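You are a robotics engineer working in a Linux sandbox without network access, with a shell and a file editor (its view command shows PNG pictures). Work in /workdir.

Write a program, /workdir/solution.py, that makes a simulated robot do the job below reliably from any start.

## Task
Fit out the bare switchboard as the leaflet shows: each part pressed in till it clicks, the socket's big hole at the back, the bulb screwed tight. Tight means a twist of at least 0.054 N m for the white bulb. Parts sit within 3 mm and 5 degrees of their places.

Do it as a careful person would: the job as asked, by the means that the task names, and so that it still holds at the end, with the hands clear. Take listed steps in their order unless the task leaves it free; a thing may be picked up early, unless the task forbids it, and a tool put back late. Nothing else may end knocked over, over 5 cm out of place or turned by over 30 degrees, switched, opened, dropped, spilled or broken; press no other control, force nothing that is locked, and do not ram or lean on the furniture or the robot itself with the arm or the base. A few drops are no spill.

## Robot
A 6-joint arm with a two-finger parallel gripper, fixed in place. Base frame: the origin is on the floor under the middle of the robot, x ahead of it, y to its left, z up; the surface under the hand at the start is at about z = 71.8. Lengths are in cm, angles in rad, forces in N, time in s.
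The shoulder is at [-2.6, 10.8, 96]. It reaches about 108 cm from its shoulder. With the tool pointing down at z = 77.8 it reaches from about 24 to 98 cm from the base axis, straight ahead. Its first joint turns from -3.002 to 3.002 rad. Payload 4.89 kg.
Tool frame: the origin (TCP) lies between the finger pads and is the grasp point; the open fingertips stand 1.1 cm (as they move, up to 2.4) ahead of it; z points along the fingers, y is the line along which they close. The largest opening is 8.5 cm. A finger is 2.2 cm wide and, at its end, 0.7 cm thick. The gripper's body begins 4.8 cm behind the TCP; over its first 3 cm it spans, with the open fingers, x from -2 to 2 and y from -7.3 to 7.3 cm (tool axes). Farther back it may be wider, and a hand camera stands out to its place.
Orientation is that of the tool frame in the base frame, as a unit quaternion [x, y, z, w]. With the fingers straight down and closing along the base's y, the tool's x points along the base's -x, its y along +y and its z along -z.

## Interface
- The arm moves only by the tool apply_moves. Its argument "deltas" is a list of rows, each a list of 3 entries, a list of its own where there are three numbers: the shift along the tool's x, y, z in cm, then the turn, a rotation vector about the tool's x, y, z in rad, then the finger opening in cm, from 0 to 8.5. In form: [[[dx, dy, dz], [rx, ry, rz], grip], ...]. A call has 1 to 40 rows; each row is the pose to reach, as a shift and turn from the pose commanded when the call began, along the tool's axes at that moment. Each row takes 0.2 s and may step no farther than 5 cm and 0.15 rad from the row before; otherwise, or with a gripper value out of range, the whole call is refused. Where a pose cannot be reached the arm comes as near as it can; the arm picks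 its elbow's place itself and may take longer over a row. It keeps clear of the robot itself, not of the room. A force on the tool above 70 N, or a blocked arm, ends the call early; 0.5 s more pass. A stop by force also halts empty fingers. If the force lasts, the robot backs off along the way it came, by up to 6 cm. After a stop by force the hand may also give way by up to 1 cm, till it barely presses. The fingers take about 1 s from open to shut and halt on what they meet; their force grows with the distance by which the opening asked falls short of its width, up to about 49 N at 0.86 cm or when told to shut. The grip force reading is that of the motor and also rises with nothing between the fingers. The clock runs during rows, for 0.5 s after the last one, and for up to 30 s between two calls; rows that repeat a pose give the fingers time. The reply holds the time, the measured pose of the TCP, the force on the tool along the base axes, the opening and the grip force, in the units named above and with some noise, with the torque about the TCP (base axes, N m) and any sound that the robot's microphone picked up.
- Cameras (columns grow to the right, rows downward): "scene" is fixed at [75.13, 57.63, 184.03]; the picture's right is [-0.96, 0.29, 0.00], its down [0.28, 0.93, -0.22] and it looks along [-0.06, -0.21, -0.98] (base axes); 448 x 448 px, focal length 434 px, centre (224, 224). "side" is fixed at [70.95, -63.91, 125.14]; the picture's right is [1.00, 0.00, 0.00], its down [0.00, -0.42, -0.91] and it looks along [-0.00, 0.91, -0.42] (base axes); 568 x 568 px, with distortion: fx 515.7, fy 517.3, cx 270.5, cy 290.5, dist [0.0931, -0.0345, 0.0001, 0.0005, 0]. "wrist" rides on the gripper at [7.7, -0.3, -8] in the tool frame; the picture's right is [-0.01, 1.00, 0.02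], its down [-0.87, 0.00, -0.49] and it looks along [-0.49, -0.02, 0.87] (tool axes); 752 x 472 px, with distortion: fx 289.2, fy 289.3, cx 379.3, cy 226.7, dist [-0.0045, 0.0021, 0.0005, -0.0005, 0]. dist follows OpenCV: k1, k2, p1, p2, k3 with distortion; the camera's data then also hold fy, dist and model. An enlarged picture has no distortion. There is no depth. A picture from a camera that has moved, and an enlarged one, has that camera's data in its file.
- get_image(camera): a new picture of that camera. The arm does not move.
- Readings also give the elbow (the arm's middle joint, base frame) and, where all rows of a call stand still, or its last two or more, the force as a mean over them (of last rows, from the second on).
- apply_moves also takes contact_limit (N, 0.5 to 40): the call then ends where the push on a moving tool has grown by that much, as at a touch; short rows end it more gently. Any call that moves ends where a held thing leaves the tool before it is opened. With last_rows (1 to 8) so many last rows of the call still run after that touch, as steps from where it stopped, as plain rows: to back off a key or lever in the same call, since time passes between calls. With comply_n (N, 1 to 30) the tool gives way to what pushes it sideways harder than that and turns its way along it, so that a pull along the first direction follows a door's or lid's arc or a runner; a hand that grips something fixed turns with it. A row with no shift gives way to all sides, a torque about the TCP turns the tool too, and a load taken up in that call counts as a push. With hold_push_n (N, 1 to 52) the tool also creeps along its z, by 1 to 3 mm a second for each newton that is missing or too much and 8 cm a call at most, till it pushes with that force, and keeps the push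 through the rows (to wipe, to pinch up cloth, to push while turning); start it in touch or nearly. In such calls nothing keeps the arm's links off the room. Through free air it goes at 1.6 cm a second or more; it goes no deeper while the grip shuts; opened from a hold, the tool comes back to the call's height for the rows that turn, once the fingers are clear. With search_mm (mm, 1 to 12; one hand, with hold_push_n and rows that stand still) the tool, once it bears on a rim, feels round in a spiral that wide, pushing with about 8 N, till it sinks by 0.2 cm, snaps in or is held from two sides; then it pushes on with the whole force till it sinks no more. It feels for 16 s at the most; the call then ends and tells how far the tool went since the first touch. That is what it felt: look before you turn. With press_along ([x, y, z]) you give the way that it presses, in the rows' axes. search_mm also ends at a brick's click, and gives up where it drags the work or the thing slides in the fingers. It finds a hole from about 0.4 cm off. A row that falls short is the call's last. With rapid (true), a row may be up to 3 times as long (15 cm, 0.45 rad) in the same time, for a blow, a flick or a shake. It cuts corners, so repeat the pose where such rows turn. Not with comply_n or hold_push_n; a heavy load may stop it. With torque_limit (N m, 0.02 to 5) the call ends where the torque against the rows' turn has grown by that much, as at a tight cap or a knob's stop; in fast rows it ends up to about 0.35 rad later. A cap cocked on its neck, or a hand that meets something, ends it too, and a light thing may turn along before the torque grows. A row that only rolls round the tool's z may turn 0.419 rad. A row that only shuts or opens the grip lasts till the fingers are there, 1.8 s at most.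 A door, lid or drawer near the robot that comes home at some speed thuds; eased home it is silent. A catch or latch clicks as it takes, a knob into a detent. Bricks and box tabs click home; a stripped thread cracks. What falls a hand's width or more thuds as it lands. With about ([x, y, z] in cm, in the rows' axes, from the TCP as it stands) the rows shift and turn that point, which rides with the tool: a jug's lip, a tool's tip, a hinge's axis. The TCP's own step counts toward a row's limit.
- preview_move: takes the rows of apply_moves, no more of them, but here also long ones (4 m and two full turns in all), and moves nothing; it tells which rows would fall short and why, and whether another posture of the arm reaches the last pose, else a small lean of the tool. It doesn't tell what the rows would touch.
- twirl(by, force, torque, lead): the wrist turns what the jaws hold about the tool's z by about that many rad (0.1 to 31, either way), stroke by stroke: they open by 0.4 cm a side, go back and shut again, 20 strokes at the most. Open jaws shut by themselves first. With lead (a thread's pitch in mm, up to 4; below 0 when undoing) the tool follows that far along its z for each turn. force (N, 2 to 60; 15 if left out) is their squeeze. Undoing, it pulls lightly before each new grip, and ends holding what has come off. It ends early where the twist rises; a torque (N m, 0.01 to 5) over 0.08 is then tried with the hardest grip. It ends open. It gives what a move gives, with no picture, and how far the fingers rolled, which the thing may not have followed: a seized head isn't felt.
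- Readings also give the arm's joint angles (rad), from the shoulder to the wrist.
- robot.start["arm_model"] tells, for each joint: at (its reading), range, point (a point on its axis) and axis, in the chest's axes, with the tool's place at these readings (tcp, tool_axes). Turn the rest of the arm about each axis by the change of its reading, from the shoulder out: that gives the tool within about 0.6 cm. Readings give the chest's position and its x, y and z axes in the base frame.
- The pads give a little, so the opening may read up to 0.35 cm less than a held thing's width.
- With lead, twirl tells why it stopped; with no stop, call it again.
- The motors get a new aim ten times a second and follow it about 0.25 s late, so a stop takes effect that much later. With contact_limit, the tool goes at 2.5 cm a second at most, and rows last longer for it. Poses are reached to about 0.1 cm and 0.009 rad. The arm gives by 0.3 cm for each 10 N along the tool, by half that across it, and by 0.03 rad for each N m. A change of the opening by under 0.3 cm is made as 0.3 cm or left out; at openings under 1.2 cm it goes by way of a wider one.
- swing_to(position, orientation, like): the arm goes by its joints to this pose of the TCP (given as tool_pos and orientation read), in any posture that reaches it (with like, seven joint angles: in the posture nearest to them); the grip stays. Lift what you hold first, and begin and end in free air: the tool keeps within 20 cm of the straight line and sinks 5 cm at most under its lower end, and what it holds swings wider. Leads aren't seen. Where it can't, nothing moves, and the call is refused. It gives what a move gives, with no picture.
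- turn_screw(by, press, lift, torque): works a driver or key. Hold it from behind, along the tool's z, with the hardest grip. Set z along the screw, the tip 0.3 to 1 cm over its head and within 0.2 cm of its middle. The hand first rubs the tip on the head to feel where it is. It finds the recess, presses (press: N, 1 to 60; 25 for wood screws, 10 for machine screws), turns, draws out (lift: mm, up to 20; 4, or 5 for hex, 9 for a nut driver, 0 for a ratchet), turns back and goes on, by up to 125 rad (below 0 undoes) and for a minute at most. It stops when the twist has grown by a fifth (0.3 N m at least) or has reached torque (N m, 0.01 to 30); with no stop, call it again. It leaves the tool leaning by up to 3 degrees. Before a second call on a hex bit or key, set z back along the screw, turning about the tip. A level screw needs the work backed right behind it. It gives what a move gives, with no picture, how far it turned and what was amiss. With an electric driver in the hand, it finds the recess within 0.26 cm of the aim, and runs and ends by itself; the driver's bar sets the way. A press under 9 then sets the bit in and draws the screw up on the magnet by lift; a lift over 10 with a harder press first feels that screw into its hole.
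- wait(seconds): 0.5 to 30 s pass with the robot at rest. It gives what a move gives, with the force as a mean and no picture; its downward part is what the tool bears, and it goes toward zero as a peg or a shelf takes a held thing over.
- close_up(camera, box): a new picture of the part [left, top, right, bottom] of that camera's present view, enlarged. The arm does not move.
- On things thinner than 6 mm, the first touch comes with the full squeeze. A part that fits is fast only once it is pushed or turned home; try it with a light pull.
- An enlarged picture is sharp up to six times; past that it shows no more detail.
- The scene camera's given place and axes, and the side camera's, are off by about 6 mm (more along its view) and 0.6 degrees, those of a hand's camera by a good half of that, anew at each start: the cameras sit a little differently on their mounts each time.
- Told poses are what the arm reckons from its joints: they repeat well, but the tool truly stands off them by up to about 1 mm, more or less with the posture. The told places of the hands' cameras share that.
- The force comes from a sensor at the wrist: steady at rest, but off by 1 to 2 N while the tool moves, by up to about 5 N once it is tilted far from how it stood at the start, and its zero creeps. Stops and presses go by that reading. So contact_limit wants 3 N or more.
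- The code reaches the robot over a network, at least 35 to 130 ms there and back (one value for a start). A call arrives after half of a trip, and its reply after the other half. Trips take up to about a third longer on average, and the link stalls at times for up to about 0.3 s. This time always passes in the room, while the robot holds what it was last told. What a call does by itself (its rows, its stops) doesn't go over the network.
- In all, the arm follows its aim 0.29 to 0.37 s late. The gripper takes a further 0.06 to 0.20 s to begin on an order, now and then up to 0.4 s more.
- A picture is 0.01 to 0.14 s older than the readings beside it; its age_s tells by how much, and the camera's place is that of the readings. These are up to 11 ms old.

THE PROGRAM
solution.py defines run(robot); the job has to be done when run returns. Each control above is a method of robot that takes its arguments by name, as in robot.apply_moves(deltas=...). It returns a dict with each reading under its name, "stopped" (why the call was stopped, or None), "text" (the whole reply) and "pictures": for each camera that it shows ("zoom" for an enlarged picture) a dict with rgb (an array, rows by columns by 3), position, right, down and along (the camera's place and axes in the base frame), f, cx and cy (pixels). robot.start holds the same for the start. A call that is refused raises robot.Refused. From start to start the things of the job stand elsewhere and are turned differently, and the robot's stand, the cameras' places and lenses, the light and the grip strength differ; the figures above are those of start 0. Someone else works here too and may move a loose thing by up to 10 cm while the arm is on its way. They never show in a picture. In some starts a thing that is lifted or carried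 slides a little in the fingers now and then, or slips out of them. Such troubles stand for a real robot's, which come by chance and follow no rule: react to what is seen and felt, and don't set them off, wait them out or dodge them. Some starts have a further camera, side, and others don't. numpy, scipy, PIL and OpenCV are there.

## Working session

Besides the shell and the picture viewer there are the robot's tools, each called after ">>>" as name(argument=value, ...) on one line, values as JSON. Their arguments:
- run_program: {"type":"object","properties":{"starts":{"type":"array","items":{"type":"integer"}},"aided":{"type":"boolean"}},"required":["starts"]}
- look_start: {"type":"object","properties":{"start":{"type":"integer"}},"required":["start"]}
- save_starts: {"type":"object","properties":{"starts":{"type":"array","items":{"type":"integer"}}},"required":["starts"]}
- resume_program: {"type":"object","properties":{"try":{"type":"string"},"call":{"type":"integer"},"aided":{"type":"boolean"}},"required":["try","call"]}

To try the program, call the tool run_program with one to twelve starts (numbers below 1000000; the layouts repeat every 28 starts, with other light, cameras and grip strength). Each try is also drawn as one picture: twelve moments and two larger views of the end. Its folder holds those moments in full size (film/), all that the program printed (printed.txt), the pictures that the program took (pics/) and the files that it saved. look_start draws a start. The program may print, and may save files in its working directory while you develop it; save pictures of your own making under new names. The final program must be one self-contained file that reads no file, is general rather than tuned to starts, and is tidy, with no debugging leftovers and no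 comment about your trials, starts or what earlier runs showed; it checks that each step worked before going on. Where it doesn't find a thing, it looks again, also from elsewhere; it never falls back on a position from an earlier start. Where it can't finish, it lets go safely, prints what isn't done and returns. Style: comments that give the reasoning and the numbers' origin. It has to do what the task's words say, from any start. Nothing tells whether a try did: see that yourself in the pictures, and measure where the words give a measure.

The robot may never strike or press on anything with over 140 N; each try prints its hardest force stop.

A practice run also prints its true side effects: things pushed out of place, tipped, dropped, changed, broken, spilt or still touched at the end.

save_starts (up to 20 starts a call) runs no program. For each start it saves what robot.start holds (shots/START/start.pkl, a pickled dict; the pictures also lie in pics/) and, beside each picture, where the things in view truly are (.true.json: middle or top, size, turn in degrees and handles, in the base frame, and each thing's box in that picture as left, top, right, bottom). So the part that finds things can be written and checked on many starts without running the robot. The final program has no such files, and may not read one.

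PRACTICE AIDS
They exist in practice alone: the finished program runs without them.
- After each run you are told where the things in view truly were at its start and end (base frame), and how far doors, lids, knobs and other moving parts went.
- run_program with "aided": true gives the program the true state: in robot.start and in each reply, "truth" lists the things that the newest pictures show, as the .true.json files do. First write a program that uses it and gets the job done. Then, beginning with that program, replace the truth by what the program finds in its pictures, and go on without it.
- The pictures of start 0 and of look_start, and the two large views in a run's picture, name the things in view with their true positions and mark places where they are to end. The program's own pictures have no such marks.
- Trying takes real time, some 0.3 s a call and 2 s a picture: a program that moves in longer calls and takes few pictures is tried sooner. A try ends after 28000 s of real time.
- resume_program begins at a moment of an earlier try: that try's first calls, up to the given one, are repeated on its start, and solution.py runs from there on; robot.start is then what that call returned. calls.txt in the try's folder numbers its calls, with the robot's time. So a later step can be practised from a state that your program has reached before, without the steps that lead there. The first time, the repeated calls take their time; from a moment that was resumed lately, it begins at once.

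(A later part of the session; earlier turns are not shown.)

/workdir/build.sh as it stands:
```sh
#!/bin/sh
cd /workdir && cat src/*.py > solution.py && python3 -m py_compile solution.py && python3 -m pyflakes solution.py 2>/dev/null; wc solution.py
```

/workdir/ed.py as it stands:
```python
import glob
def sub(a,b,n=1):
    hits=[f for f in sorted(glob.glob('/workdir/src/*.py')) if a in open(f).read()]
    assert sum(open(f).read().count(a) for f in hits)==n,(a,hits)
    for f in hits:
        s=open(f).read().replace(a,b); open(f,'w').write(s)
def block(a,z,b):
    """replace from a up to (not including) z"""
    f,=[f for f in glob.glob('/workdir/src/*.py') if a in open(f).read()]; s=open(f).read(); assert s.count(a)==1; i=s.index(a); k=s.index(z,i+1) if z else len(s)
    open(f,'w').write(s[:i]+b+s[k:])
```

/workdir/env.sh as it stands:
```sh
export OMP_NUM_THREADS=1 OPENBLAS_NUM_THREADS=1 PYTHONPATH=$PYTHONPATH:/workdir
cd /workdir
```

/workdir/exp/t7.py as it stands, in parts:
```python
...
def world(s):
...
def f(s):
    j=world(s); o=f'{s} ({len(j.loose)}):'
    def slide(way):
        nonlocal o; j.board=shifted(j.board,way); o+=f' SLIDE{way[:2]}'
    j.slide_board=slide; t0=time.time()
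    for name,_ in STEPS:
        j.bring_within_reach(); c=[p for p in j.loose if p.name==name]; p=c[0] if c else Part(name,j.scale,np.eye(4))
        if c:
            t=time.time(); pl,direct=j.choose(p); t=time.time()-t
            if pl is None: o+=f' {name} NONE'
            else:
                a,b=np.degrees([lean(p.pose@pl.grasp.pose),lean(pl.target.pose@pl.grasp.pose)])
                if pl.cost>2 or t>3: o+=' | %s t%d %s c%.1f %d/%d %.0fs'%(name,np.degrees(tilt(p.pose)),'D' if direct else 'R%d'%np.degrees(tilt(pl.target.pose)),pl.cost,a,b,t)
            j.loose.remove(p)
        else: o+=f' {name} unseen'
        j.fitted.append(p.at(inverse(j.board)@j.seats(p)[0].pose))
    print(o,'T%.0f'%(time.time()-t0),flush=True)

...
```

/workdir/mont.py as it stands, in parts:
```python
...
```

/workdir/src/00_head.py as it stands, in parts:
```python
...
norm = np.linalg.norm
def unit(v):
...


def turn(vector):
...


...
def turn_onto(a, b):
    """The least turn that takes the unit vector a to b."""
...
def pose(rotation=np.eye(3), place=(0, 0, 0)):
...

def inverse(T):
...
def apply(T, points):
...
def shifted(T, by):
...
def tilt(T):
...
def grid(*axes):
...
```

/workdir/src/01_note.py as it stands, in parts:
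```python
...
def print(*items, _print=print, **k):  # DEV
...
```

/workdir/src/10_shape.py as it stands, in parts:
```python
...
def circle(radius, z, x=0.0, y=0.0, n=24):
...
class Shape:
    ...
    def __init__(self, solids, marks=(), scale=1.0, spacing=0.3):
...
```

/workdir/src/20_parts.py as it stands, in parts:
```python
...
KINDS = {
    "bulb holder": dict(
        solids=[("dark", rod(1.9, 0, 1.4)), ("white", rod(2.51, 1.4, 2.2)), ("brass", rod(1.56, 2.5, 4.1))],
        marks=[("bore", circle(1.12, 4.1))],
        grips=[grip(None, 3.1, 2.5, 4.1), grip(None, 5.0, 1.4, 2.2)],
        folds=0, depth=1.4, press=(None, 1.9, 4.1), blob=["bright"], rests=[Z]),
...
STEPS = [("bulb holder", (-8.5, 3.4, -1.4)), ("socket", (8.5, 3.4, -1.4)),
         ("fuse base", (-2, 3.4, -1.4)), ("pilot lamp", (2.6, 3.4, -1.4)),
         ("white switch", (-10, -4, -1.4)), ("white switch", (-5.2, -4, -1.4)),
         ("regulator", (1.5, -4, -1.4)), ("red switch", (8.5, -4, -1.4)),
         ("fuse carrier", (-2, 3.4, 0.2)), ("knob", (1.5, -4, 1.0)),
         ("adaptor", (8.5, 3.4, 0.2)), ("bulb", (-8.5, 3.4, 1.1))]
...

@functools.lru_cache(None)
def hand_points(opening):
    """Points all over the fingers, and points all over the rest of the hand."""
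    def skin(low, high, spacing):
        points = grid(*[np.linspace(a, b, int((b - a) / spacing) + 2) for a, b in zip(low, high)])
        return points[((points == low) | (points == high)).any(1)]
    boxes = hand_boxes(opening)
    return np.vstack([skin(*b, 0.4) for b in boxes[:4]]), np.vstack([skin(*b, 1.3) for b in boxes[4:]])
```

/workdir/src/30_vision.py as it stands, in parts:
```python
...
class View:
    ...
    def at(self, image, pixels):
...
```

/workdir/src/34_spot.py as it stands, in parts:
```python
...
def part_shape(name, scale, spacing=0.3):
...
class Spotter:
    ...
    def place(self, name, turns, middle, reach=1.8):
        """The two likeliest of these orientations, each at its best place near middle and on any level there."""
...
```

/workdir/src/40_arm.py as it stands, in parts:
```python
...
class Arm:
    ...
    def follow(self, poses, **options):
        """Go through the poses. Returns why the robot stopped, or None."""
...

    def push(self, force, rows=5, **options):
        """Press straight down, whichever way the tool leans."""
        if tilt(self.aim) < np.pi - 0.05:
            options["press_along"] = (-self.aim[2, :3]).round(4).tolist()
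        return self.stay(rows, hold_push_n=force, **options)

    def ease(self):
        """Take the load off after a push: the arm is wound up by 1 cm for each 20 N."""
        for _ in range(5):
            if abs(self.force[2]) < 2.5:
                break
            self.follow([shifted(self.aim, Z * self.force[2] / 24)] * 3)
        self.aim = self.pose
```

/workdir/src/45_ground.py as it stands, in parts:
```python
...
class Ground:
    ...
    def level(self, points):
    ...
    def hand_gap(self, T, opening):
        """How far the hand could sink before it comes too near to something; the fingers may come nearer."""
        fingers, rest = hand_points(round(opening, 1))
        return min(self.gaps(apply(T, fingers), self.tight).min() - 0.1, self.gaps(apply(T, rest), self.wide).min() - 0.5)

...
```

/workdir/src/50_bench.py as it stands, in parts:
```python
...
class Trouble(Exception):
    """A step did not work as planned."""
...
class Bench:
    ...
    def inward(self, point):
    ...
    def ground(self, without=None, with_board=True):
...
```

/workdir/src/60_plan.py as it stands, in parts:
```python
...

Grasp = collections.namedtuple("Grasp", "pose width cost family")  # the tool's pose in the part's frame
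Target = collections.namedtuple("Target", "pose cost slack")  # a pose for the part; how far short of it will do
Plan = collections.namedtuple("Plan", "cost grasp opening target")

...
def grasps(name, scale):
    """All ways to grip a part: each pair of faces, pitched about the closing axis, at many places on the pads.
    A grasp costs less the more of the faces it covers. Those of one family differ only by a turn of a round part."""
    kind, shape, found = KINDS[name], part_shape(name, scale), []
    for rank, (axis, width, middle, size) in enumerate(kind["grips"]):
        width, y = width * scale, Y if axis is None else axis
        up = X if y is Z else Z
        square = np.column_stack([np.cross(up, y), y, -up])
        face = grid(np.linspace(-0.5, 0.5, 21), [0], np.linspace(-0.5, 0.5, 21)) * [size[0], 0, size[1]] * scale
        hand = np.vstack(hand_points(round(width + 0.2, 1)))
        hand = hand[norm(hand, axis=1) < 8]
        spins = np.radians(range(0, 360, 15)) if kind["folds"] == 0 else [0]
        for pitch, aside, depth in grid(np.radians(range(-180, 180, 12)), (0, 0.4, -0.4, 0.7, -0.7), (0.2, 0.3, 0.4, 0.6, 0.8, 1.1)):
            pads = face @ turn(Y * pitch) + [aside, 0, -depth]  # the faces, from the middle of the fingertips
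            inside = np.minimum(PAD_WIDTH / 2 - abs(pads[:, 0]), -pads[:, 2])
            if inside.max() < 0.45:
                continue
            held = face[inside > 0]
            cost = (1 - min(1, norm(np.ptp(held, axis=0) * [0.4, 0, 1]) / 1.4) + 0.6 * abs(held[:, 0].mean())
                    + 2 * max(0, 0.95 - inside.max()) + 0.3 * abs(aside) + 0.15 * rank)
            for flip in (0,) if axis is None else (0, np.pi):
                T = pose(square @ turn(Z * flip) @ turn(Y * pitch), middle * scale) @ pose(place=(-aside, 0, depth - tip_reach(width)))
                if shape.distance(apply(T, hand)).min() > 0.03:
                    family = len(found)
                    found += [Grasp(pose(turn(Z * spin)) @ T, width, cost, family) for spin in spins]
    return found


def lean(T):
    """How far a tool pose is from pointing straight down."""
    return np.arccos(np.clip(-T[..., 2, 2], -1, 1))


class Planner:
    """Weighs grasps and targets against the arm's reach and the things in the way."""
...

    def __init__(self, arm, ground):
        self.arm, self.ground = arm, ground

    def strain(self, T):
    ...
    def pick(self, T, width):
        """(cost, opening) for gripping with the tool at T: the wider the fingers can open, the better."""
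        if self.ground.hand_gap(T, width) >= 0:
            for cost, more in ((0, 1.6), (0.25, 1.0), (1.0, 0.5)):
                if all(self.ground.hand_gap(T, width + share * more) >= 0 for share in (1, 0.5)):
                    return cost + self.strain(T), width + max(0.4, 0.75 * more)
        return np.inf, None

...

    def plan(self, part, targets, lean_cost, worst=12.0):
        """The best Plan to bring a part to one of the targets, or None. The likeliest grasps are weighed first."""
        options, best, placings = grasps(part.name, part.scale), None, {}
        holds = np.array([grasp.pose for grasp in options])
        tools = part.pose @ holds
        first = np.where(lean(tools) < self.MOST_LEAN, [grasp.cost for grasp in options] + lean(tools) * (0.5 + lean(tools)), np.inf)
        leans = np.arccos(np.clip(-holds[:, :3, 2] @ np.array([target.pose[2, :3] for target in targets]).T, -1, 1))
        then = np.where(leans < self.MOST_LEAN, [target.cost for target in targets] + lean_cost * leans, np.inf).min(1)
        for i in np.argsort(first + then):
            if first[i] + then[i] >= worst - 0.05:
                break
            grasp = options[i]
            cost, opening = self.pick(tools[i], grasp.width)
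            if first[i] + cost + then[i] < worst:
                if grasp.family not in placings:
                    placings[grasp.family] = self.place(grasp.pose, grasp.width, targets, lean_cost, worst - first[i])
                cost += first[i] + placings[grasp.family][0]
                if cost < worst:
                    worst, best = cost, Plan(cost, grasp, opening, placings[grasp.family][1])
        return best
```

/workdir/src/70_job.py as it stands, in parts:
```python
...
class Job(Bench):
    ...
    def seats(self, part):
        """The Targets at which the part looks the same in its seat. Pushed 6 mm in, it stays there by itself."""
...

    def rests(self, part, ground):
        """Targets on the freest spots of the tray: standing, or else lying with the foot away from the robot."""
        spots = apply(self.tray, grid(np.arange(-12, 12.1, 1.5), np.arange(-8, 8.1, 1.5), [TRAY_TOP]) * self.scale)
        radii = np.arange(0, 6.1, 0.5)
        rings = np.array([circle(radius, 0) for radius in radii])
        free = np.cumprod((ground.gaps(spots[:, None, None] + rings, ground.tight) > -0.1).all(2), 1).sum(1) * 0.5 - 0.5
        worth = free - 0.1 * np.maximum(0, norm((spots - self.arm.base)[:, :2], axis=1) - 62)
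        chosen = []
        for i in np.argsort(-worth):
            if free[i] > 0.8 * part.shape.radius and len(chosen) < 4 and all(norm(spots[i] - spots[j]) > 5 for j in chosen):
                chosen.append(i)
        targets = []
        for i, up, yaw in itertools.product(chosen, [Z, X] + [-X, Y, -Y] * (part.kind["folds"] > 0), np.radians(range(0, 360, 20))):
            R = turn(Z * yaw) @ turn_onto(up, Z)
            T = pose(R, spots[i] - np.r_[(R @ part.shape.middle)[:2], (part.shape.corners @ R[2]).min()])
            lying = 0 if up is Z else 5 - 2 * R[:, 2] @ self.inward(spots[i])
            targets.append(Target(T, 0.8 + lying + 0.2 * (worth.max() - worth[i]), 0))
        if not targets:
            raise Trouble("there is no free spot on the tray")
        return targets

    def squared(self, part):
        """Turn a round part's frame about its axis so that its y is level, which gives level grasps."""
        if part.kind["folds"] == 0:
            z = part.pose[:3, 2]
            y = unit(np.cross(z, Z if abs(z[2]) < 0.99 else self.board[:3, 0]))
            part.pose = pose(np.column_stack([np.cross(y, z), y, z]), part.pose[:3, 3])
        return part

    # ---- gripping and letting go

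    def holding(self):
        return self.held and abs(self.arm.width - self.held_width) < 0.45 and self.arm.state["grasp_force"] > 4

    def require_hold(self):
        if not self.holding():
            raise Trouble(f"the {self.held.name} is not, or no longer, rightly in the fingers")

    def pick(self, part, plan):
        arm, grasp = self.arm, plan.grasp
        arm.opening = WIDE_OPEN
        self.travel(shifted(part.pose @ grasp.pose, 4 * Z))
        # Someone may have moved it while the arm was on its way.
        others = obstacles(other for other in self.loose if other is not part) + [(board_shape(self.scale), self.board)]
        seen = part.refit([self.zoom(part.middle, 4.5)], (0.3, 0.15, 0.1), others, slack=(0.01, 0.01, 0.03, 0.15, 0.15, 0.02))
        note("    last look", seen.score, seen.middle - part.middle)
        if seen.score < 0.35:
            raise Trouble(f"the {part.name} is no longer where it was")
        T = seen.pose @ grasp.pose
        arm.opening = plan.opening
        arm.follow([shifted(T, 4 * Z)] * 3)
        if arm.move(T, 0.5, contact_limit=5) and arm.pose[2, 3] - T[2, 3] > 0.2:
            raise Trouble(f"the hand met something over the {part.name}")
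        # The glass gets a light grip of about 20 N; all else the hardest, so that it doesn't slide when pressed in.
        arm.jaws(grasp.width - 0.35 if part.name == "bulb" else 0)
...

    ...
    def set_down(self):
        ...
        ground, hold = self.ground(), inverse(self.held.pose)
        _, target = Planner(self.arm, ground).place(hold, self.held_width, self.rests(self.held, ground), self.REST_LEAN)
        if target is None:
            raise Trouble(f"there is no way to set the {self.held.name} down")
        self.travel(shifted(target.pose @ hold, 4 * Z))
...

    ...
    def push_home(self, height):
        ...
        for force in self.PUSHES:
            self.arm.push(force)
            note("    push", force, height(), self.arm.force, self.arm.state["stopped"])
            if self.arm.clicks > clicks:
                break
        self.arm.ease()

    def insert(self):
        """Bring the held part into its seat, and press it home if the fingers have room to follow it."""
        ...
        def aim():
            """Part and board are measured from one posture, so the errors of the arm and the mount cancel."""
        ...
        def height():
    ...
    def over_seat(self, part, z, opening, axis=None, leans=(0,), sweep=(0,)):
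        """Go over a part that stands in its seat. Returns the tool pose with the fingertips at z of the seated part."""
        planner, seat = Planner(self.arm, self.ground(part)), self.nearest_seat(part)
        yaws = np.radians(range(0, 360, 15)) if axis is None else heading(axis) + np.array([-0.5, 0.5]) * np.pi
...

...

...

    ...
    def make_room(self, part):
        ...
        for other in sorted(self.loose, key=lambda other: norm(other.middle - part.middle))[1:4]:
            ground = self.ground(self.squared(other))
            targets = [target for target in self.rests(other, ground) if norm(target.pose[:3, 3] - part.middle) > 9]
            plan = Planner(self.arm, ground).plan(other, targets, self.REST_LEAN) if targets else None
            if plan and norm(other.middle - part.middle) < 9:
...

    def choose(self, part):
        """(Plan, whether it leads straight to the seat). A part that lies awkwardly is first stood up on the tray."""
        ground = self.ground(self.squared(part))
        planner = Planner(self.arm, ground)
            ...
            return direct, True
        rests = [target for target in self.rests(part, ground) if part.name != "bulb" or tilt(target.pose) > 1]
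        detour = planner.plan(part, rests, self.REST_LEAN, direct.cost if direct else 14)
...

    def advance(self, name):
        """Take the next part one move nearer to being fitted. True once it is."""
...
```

```bash
cd /workdir && . ./env.sh && python3 - <<'E'
from ed import *
sub('"pose width cost family")','"pose width cost")')
sub('Plan = collections.namedtuple("Plan", "cost grasp opening target")','Plan = collections.namedtuple("Plan", "cost frame grasp opening target")  # frame: the part\'s pose that the grasp is for')
sub("A grasp costs less the more of the faces it covers. Those of one family differ only by a turn of a round part.","A grasp costs less the more of the faces it covers.")
sub("""        spins = np.radians(range(0, 360, 15)) if kind["folds"] == 0 else [0]
""","")
sub("""                    family = len(found)
                    found += [Grasp(pose(turn(Z * spin)) @ T, width, cost, family) for spin in spins]
""","""                    found.append(Grasp(T, width, cost))
""")
sub("def lean(T):",'''@functools.lru_cache(None)
def flanks(name):
    """The part's axes that point up when it lies still on a side: the middle of its bulk is then over a face."""
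    shape = part_shape(name, 1.0)
    hulls = [ConvexHull(corners) for corners in shape.solids]
    middle = np.average([(hull.min_bound + hull.max_bound) / 2 for hull in hulls], 0, [hull.volume for hull in hulls])
    planes = np.unique(ConvexHull(shape.corners).equations.round(4), axis=0)
    depths = -planes @ np.r_[middle, 1]
    ups = []
    for i in np.argsort(depths):
        down = planes[i, :3]
        if abs(down[2]) < 0.6 and (planes @ np.r_[middle + depths[i] * down, 1]).max() < 0.002:
            ways = [-down] if KINDS[name]["folds"] else [side * norm(down[:2]) * X - down[2] * Z for side in (1, -1)]
            ups += [way for way in ways if all(way @ up < 0.8 for up in ups)]
    return ups


def frames(part):
    """The part's pose; for a round part, that turned about its axis in steps from where its y is level."""
    if part.kind["folds"]:
        return [part.pose]
    z = part.pose[:3, 2]
    y = unit(np.cross(z, Z if abs(z[2]) < 0.99 else X))
    R = np.column_stack([np.cross(y, z), y, z])
    return [pose(R @ turn(Z * spin), part.pose[:3, 3]) for spin in np.radians(range(0, 360, 15))]


def lean(T):''')
block("        options, best, placings = grasps(",None,'''        options, poses, best, placings = grasps(part.name, part.scale), np.array(frames(part)), None, {}
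        holds = np.array([grasp.pose for grasp in options])
        tools = poses[:, None] @ holds
        leans = lean(tools)
        first = np.where(leans < self.MOST_LEAN, [grasp.cost for grasp in options] + leans * (0.5 + leans), np.inf)
        leans = np.arccos(np.clip(-holds[:, :3, 2] @ np.array([target.pose[2, :3] for target in targets]).T, -1, 1))
        then = np.where(leans < self.MOST_LEAN, [target.cost for target in targets] + lean_cost * leans, np.inf).min(1)
        for k, i in zip(*np.unravel_index(np.argsort(first + then, axis=None), first.shape)):
            if first[k, i] + then[i] >= worst - 0.05:
                continue
            grasp = options[i]
            cost, opening = self.pick(tools[k, i], grasp.width)
            if first[k, i] + cost + then[i] < worst:
                if i not in placings:
                    then[i], placings[i] = self.place(grasp.pose, grasp.width, targets, lean_cost, worst - first[k, i])
                if first[k, i] + cost + then[i] < worst:
                    worst = first[k, i] + cost + then[i]
                    best = Plan(worst, poses[k], grasp, opening, placings[i])
        return best


''')
block("    def squared(","    # ---- gripping","")
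sub("self.ground(self.squared(other))","self.ground(other)")
sub("self.ground(self.squared(part))","self.ground(part)")
sub("""        arm, grasp = self.arm, plan.grasp
""","""        arm, grasp, part.pose = self.arm, plan.grasp, plan.frame
""")
sub("""[Z, X] + [-X, Y, -Y] * (part.kind["folds"] > 0), np""","[Z] + flanks(part.name), np")
E
python3 - <<'E'
s=open('exp/t7.py').read()
i=s.index("        if c:\n"); k=s.index("            j.loose.remove(p)")
s=s[:i]+'''        if c:
            for it in range(4):
                t=time.time(); pl,direct=j.choose(p); t=time.time()-t
                if pl is None: o+=f' {name} NONE'; break
                a,b=np.degrees([lean(pl.frame@pl.grasp.pose),lean(pl.target.pose@pl.grasp.pose)])
                if pl.cost>2 or t>3: o+=(' >' if it else ' | '+name)+' t%d %s c%.1f w%.1f %d/%d %.0fs'%(np.degrees(tilt(p.pose)),'D' if direct else 'R%d'%np.degrees(tilt(pl.target.pose)),pl.cost,pl.grasp.width,a,b,t)
                if direct: break
                p.pose=pl.target.pose
'''+s[k:]
open('exp/t7.py','w').write(s)
E
python3 -c "
from lib import *
for n in KINDS: print(n,np.array(flanks(n)).round(2).tolist())"; python3 exp/t7.py
```

```text
bulb holder [[0.9, 0.0, -0.44], [-0.9, -0.0, -0.44], [0.92, 0.0, 0.4], [-0.92, 0.0, 0.4]]
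socket [[0.99, -0.0, 0.15], [0.0, 0.99, 0.15], [0.0, -0.99, 0.15], [-0.99, 0.0, 0.15]]
fuse base [[0.99, 0.0, 0.15], [-0.99, 0.0, 0.15], [0.0, -0.99, 0.15], [0.0, 0.99, 0.15]]
pilot lamp [[1.0, 0.0, 0.0], [-1.0, 0.0, 0.0]]
white switch [[0.99, 0.0, 0.15], [-0.99, 0.0, 0.15], [-0.0, -0.99, 0.15], [0.0, 0.99, 0.15]]
regulator [[0.99, 0.0, 0.15], [-0.0, -0.99, 0.15], [0.0, 0.99, 0.15], [-0.99, 0.0, 0.15]]
red switch [[0.99, 0.0, 0.15], [-0.99, 0.0, 0.15], [-0.0, -0.99, 0.15], [0.0, 0.99, 0.15]]
fuse carrier [[0.92, -0.0, -0.39], [-0.92, -0.0, -0.39], [0.82, -0.0, 0.58], [-0.82, 0.0, 0.58], [0.0, -0.95, -0.32], [-0.0, 0.95, -0.32]]
knob [[1.0, 0.0, 0.0], [-1.0, -0.0, -0.0]]
adaptor [[0.98, -0.22, 0.0], [-0.98, -0.22, -0.0], [0.0, 1.0, 0.0], [0.0, -1.0, 0.0]]
bulb [[0.97, 0.0, 0.24], [-0.97, 0.0, 0.24]]
0 (12): | pilot lamp t85 R0 c3.6 w2.0 37/48 1s | bulb t75 D c2.2 w4.2 15/59 0s T8
1 (12): | pilot lamp t89 R0 c3.7 w2.0 41/48 1s T8
2 (12): | pilot lamp t88 R0 c3.3 w2.0 28/59 1s | fuse carrier t127 R113 c5.5 w4.5 7/6 2s > t113 R113 c4.6 w4.5 5/5 1s > t113 R113 c4.6 w4.5 5/5 1s > t113 R113 c4.6 w4.5 5/5 1s T10
4 (12): | pilot lamp t102 R90 c5.4 w2.0 6/6 1s > t90 R0 c3.5 w2.0 18/72 1s | fuse carrier t109 R113 c5.1 w4.5 1/5 3s > t113 R113 c4.6 w4.5 5/5 0s > t113 R113 c4.6 w4.5 5/5 0s > t113 R113 c4.6 w4.5 5/5 0s T11
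9 (12): | pilot lamp t88 R0 c2.9 w2.2 32/59 1s T8
10 (12): | pilot lamp t87 R90 c4.4 w2.8 2/0 1s > t90 R0 c3.3 w2.0 30/59 1s | fuse carrier t111 R113 c4.7 w4.7 3/5 2s > t113 R113 c4.6 w4.7 5/5 0s > t113 R113 c4.6 w4.7 5/5 0s > t113 R113 c4.6 w4.7 5/5 0s | bulb t76 D c2.3 w4.3 4/72 0s T10
13 (12): SLIDE[-0.93 -0.36] | pilot lamp t179 R90 c7.1 w2.3 36/53 2s > t90 R0 c3.3 w2.3 42/48 1s T9
19 (12): | socket t14 D c2.3 w5.1 9/24 1s | pilot lamp t87 R0 c3.6 w2.1 27/59 1s T8
21 (12): SLIDE[-6.83 -1.55] T7
23 (12): SLIDE[-3.98 -2.1 ] | adaptor t89 R89 c4.9 w4.0 14/14 1s > t89 R0 c2.5 w4.0 32/59 0s | bulb t100 R76 c7.9 w4.5 34/55 0s > t76 D c2.4 w4.5 16/59 0s T8
26 (11): | pilot lamp t89 R90 c4.5 w2.7 0/0 1s > t90 R0 c3.8 w1.9 30/59 1s fuse carrier unseen | bulb t74 D c3.0 w4.1 20/59 0s T7
```

```bash
cd /workdir && . ./env.sh && cat > exp/x.py <<'E'
import sys; sys.path.insert(0,'exp')
from t7 import *
for s in (2,4,10):
  j=world(s)
  for name,_ in STEPS[:8]:
    p=[p for p in j.loose if p.name==name][0]; j.loose.remove(p); j.fitted.append(p.at(inverse(j.board)@j.seats(p)[0].pose))
  p=[p for p in j.loose if p.name=='fuse carrier'][0]
  for it in range(2):
    g=j.ground(p); P=Planner(j.arm,g); R=j.rests(p,g)
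    for nm,T,lc in (('R0',[t for t in R if tilt(t.pose)<.1],1),('D',j.seats(p),1)):
        pl=P.plan(p,T,lc,20)
        print(s,it,nm,pl and (pl.cost,pl.grasp.cost,pl.grasp.width,np.degrees([lean(pl.frame@pl.grasp.pose),lean(pl.target.pose@pl.grasp.pose)]),inverse(pl.grasp.pose)[:3,3]))
    out={}
    for gr in grasps(p.name,p.scale):
      T=p.pose@gr.pose
      if lean(T)<1.4 and lean(gr.pose)<1.6:
        c,o=P.pick(T,gr.width); k=round(np.degrees(lean(T))),round(gr.width,1)
        out[k]=min(out.get(k,(np.inf,9)),(round(float(c+gr.cost),1),round(float(-g.hand_gap(T,gr.width)),1)))
    print(out)
    p.pose=j.choose(p)[0].target.pose
E
python3 exp/x.py
```

```text
2 0 R0 None
2 0 D None
{(44, np.float64(4.5)): (inf, 5.1), (56, np.float64(4.5)): (inf, 8.4), (68, np.float64(4.5)): (inf, 9), (80, np.float64(4.5)): (inf, 9), (44, np.float64(3.8)): (inf, 8.4), (56, np.float64(3.8)): (inf, 9), (68, np.float64(3.8)): (inf, 9), (80, np.float64(3.8)): (inf, 9)}
2 1 R0 None
2 1 D None
{(29, np.float64(4.5)): (0.7, -0.0), (41, np.float64(4.5)): (0.6, -0.0), (53, np.float64(4.5)): (1.1, -0.0), (65, np.float64(4.5)): (inf, -0.6), (77, np.float64(4.5)): (inf, 1.0), (29, np.float64(3.8)): (inf, 0.3), (41, np.float64(3.8)): (inf, 0.6), (53, np.float64(3.8)): (inf, 0.9), (65, np.float64(3.8)): (inf, 1.0), (77, np.float64(3.8)): (inf, 2.4)}
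4 0 R0 None
4 0 D None
{(25, np.float64(4.5)): (0.6, -0.1), (37, np.float64(4.5)): (0.6, -0.0), (49, np.float64(4.5)): (0.6, -0.0), (61, np.float64(4.5)): (0.6, -0.1), (73, np.float64(4.5)): (inf, 1.8), (25, np.float64(3.8)): (inf, 0.2), (37, np.float64(3.8)): (inf, 0.5), (49, np.float64(3.8)): (inf, 0.7), (61, np.float64(3.8)): (inf, 1.0), (73, np.float64(3.8)): (inf, 3.2)}
4 1 R0 None
4 1 D None
{(29, np.float64(4.5)): (0.6, -0.0), (41, np.float64(4.5)): (0.6, -0.0), (53, np.float64(4.5)): (inf, -0.6), (65, np.float64(4.5)): (inf, -0.6), (77, np.float64(4.5)): (inf, 1.0), (29, np.float64(3.8)): (inf, 0.3), (41, np.float64(3.8)): (inf, 0.6), (53, np.float64(3.8)): (inf, 0.9), (65, np.float64(3.8)): (inf, 1.0), (77, np.float64(3.8)): (inf, 2.4)}
10 0 R0 None
10 0 D None
{(27, np.float64(4.7)): (0.8, -0.2), (39, np.float64(4.7)): (0.8, -0.1), (51, np.float64(4.7)): (1.6, -0.1), (63, np.float64(4.7)): (inf, 0.2), (75, np.float64(4.7)): (inf, 1.2), (27, np.float64(3.9)): (inf, 0.3), (39, np.float64(3.9)): (inf, 0.8), (51, np.float64(3.9)): (inf, 1.0), (63, np.float64(3.9)): (inf, 1.2), (75, np.float64(3.9)): (inf, 3.0)}
10 1 R0 None
10 1 D None
{(29, np.float64(4.7)): (0.6, -0.1), (41, np.float64(4.7)): (0.6, -0.1), (53, np.float64(4.7)): (inf, -0.7), (65, np.float64(4.7)): (inf, -0.7), (77, np.float64(4.7)): (inf, 0.9), (29, np.float64(3.9)): (inf, 0.3), (41, np.float64(3.9)): (inf, 0.6), (53, np.float64(3.9)): (inf, 0.8), (65, np.float64(3.9)): (inf, 1.0), (77, np.float64(3.9)): (inf, 2.3)}
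```

```bash
cd /workdir && . ./env.sh && python3 - <<'E'
from ed import *
block("    def rests(self","    # ---- gripping",'''    def free_spots(self, part, ground):
        """The freest places on the tray and its rack. A hand that leans far has more room beside an edge,
        but what can roll is kept away from the edges."""
        spots = apply(self.tray, grid(np.arange(-14, 14.1, 1), np.arange(-9.8, 10, 0.7), [0]) * self.scale)
        spots[:, 2] = ground.level(spots)
        spots = spots[spots[:, 2] < self.table + 1.8 * self.scale]
        gaps = ground.gaps(spots[:, None, None] + [circle(radius, 0) for radius in np.arange(0, 6.1, 0.5)], ground.exact)
        free, flat = (np.cumprod(good.all(2), 1).sum(1) * 0.5 - 0.5 for good in (gaps > -0.1, abs(gaps) < 0.1))
        worth = (free + (2 * gaps[:, 8].clip(0).mean(1) if part.kind["folds"] else 0.7 * np.minimum(flat, 4))
                 - 0.1 * np.maximum(0, norm((spots - self.arm.base)[:, :2], axis=1) - 62))
        chosen = []
        for i in np.argsort(-worth):
            if flat[i] >= 1 and free[i] > 0.8 * part.shape.radius and all(norm(spots[i] - spot) > 5 for spot, _ in chosen):
                chosen.append((spots[i], 0.2 * (worth.max() - worth[i])))
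        return chosen[:6]

    def rests(self, part, ground, ups, slack=0.15):
        """Targets on the tray with one of these axes up. A lying part had best have its foot away from the robot."""
        targets = []
        for (spot, cost), up, yaw in itertools.product(self.free_spots(part, ground), ups, np.radians(range(0, 360, 15))):
            R = self.tray[:3, :3] @ turn(Z * yaw) @ turn_onto(up, Z)
            T = pose(R, spot - np.r_[(R @ part.shape.middle)[:2], (part.shape.corners @ R[2]).min()])
            corners = apply(T, part.shape.corners)
            feet = corners[corners[:, 2] < spot[2] + 0.05]
            if ground.gaps(feet[:, None] + circle(0.4, 0, n=4), ground.exact).max() < 0.2:
                targets.append(Target(T, 0.8 + cost + (0 if up is Z else 5 + 2 * R[:, 2] @ -self.inward(spot)), slack))
        if not targets:
            raise Trouble("there is no free spot on the tray")
        return targets

''')
sub("""        _, target = Planner(self.arm, ground).place(hold, self.held_width, self.rests(self.held, ground), self.REST_LEAN)
        if target is None:
""","""        for ups, slack in (([Z] * (self.held.name != "bulb") + flanks(self.held.name), 0.15), ([-hold[:3, 2]], 2.0)):
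            _, target = Planner(self.arm, ground).place(hold, self.held_width, self.rests(self.held, ground, ups, slack), self.REST_LEAN)
            if target:
                break
        else:
""")
sub("self.rests(other, ground) if","self.rests(other, ground, [Z] + flanks(other.name)) if")
block("        rests = [target for target in self.rests(part","    def advance",'''        worst = direct.cost if direct else 14
        detour = part.name != "bulb" and planner.plan(part, self.rests(part, ground, [Z]), self.REST_LEAN, min(worst, 7.5))
        detour = detour or planner.plan(part, self.rests(part, ground, flanks(part.name)), self.REST_LEAN, worst)
        return (detour, False) if detour else (direct, True)

''')
sub("""        if abs(down[2]) < 0.6 and (planes @ np.r_[middle + depths[i] * down, 1]).max() < 0.002:""",
"""        feet = middle + depths[i] * down + np.outer((-0.12, 0.12), unit(Z - down[2] * down))
        if abs(down[2]) < 0.6 and (feet @ planes[:, :3].T + planes[:, 3]).max() < 0.002:""")
sub("range(-180, 180, 12)","range(-180, 180, 6)")
E
python3 -c "
from lib import *
for n in KINDS: print(n,np.array(flanks(n)).round(2).tolist())" | tail -4; python3 exp/x.py | grep -v '^{'; python3 exp/t7.py
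```

```text
fuse carrier [[0.92, -0.0, -0.39], [-0.92, -0.0, -0.39], [0.0, -0.95, -0.32], [-0.0, 0.95, -0.32]]
knob []
adaptor [[0.98, -0.22, 0.0], [-0.98, -0.22, -0.0], [0.0, 1.0, 0.0], [0.0, -1.0, 0.0]]
bulb [[0.97, 0.0, 0.24], [-0.97, 0.0, 0.24]]
0 (12): | pilot lamp t85 R0 c3.6 w2.0 37/48 3s | bulb t75 D c2.2 w4.2 15/59 0s T16
1 (12): | pilot lamp t89 R0 c3.7 w2.0 35/54 2s T16
2 (12): | pilot lamp t88 R0 c3.2 w2.0 34/54 3s | fuse carrier t127 R113 c5.7 w4.5 13/0 3s > t113 R0 c4.2 w4.5 47/66 1s T17
4 (12): | pilot lamp t102 R90 c5.4 w2.0 6/6 3s > t90 R0 c3.4 w2.0 24/66 1s | fuse carrier t109 R0 c5.2 w4.5 61/48 4s T18
9 (12): | pilot lamp t88 R0 c2.9 w2.2 37/54 2s | fuse carrier t0 D c0.6 w4.3 0/0 3s T16
10 (12): | pilot lamp t87 R90 c4.4 w2.8 2/0 2s > t90 R0 c3.3 w2.0 30/59 1s | fuse carrier t111 R113 c5.9 w4.7 3/0 4s > t113 R113 c5.8 w4.7 0/0 1s > t113 R113 c5.8 w4.7 0/0 1s > t113 R113 c5.8 w4.7 0/0 1s | bulb t76 D c2.3 w4.3 4/72 0s T21
13 (12): SLIDE[-0.93 -0.36] | pilot lamp t179 R90 c7.0 w2.3 42/47 4s > t90 R0 c3.2 w2.3 36/54 1s T19
19 (12): | socket t14 D c2.3 w5.1 9/24 1s | pilot lamp t87 R0 c3.5 w2.1 33/54 3s T17
21 (12): SLIDE[-6.83 -1.55] T15
23 (12): SLIDE[-3.98 -2.1 ] | adaptor t89 R89 c8.3 w4.0 18/17 2s > t89 R0 c2.9 w4.0 37/54 0s | bulb t100 R76 c7.8 w4.5 29/49 1s > t76 D c2.4 w4.5 16/59 0s T16
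26 (11): | pilot lamp t89 R0 c5.6 w1.9 29/59 3s fuse carrier unseen | bulb t74 D c3.0 w4.1 20/59 0s T14Traceback (most recent call last):
  File "/workdir/exp/x.py", line 9, in <module>
    g=j.ground(p); P=Planner(j.arm,g); R=j.rests(p,g)
                                         ~~~~~~~^^^^^
TypeError: Job.rests() missing 1 required positional argument: 'ups'
```

```bash
cd /workdir && . ./env.sh && python3 - <<'E'
from ed import *
sub("(-0.12, 0.12)","(-0.06, 0.06)")
sub("(0.2, 0.3, 0.4, 0.6, 0.8, 1.1)","(-0.3, 0, 0.2, 0.3, 0.4, 0.6, 0.8, 1.1)")
sub("self.wide).min() - 0.5)","self.wide).min() - 0.35)")
block("    def plan(self, part, targets",None,'''    def plans(self, part, poses, targets, lean_cost, worst, within=0.0):
        """For each of these poses of the part, the best Plan to bring it to one of the targets; but only those
        within so much of the cheapest. The likeliest grasps are weighed first, so that most need not be."""
        options, best, placings = grasps(part.name, part.scale), {}, {}
        fingers = np.array([grasp.pose[:3, 2] for grasp in options])
        leans = np.arccos(np.clip(-np.array(poses)[:, 2, :3] @ fingers.T, -1, 1))
        first = np.where(leans < self.MOST_LEAN, [grasp.cost for grasp in options] + leans * (0.5 + leans), np.inf)
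        leans = np.arccos(np.clip(-fingers @ np.array([target.pose[2, :3] for target in targets]).T, -1, 1))
        then = np.where(leans < self.MOST_LEAN, [target.cost for target in targets] + lean_cost * leans, np.inf).min(1)
        pairs = np.argwhere(first + then < worst)
        for k, i in pairs[np.argsort((first + then)[tuple(pairs.T)])]:
            grasp, bound = options[i], min(worst, best[k].cost if k in best else worst) - first[k, i] - 0.05
            if then[i] < bound:
                cost, opening = self.pick(poses[k] @ grasp.pose, grasp.width)
                if cost + then[i] < bound and i not in placings:
                    then[i], placings[i] = self.place(grasp.pose, grasp.width, targets, lean_cost, worst - first[k, i])
                if cost + then[i] < bound:
                    best[k] = Plan(first[k, i] + cost + then[i], poses[k], grasp, opening, placings[i])
                    worst = min(worst, best[k].cost + within)
        return sorted((plan for plan in best.values() if plan.cost <= worst), key=lambda plan: plan.cost)

    def plan(self, part, targets, lean_cost, worst=12.0):
        """The best Plan to bring a part from where it is to one of the targets, or None."""
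        return next(iter(self.plans(part, frames(part), targets, lean_cost, worst)), None) if targets else None


''')
block("        worst = direct.cost if direct else 14","    def advance",'''        goals = self.seats(part) if part.name == "bulb" else self.rests(part, ground, [Z])
        detour = planner.plan(part, goals, self.REST_LEAN, direct.cost if direct else 7)
        if detour or direct:
            return detour or direct, not detour
        # It can't even be stood up from where it is: lay it down first in a place and way from which it can.
        lying = [target.pose for target in self.rests(part, ground, flanks(part.name))]
        onward = Planner(self.arm, ground, margin=0.12).plans(part, lying, goals, self.REST_LEAN, 7, within=1.2)
        return planner.plan(part, [Target(plan.frame, plan.cost, 0.15) for plan in onward], self.REST_LEAN, 16), False

''')
sub("""    def __init__(self, arm, ground):
        self.arm, self.ground = arm, ground
""","""    def __init__(self, arm, ground, margin=0.0):
        self.arm, self.ground, self.margin = arm, ground, margin
""")
sub("if self.ground.hand_gap(T, width) >= 0:","if self.ground.hand_gap(T, width) >= self.margin:")
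sub("width + share * more) >= 0 for","width + share * more) >= self.margin for")
sub("self.REST_LEAN) if targets else None","self.REST_LEAN)")
E
python3 exp/t7.py
```

```text
1 (12): | pilot lamp t89 R0 c3.7 w2.0 35/54 3s | fuse carrier t0 D c0.5 w1.4 0/0 4s T19
0 (12): | pilot lamp t85 R0 c3.6 w2.0 37/48 3s | fuse carrier t0 D c0.2 w1.3 0/0 4s | bulb t75 D c2.2 w4.2 15/59 0s T19
2 (12): | pilot lamp t88 R0 c3.3 w2.0 28/59 3s | fuse carrier t127 R113 c5.4 w4.5 13/0 9s > t113 R0 c4.3 w4.5 47/66 1s T27
4 (12): | pilot lamp t102 R90 c4.6 w2.0 6/6 8s > t90 R0 c3.8 w2.0 42/48 1s | fuse carrier t109 R0 c4.2 w4.5 61/48 5s T28
9 (12): | pilot lamp t88 R0 c2.9 w2.2 37/54 2s | fuse carrier t0 D c0.3 w1.5 0/0 4s T20
10 (12): | pilot lamp t87 R90 c4.2 w2.8 2/0 9s > t90 R0 c3.3 w2.0 30/59 1s | fuse carrier t111 R0 c4.1 w4.7 45/66 4s | adaptor t0 R0 c1.3 w3.5 0/0 3s | bulb t76 D c2.3 w4.3 4/72 0s T29
13 (12): SLIDE[-0.93 -0.36] | pilot lamp t179 R90 c6.0 w2.3 42/47 10s > t90 R0 c3.2 w2.3 36/54 1s | fuse carrier t2 D c0.1 w1.5 2/0 4s T29
19 (12): | socket t14 D c2.3 w5.1 9/24 2s | pilot lamp t87 R0 c3.5 w2.1 27/59 3s | fuse carrier t0 D c0.3 w1.4 0/0 4s T20
21 (12): SLIDE[-6.83 -1.55] | fuse carrier t0 D c0.3 w1.5 0/0 4s T19
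23 (12): SLIDE[-3.98 -2.1 ] | fuse carrier t0 D c0.0 w1.4 0/0 4s | adaptor t89 R89 c3.5 w4.0 18/17 8s > t89 R0 c2.7 w4.0 37/54 0s | bulb t100 R76 c5.0 w4.5 29/49 3s > t76 D c2.2 w4.5 16/59 0s T27
26 (11): | pilot lamp t89 R0 c4.0 w1.9 35/54 3s fuse carrier unseen | bulb t74 D c3.0 w4.1 20/59 0s T17
```

```bash
cd /workdir && . ./env.sh && python3 - <<'E'
from ed import *
block("    def push(self, force","    def ease",'''    def push(self, force, relieve=False, **options):
        """Press straight down, whichever way the tool leans. Under that load the arm also bends sideways and
        jams the part; to relieve that, the tool gives way by the 0.15 mm that each newton across it stands for."""
        if tilt(self.aim) < np.pi - 0.05:
            options["press_along"] = (-self.aim[2, :3]).round(4).tolist()
        return self.follow([shifted(self.aim, relieve * self.force * [0.015, 0.015, 0])] * 5, hold_push_n=force, **options)

''')
sub("self.arm.push(force)\n","self.arm.push(force, relieve=True)\n")
sub("            if self.arm.clicks > clicks:\n","            if self.arm.clicks > clicks or self.held and height() < -0.15:  # home, or sliding in the fingers\n")
E
./build.sh
```

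```text
  2040  13472 109296 solution.py
```

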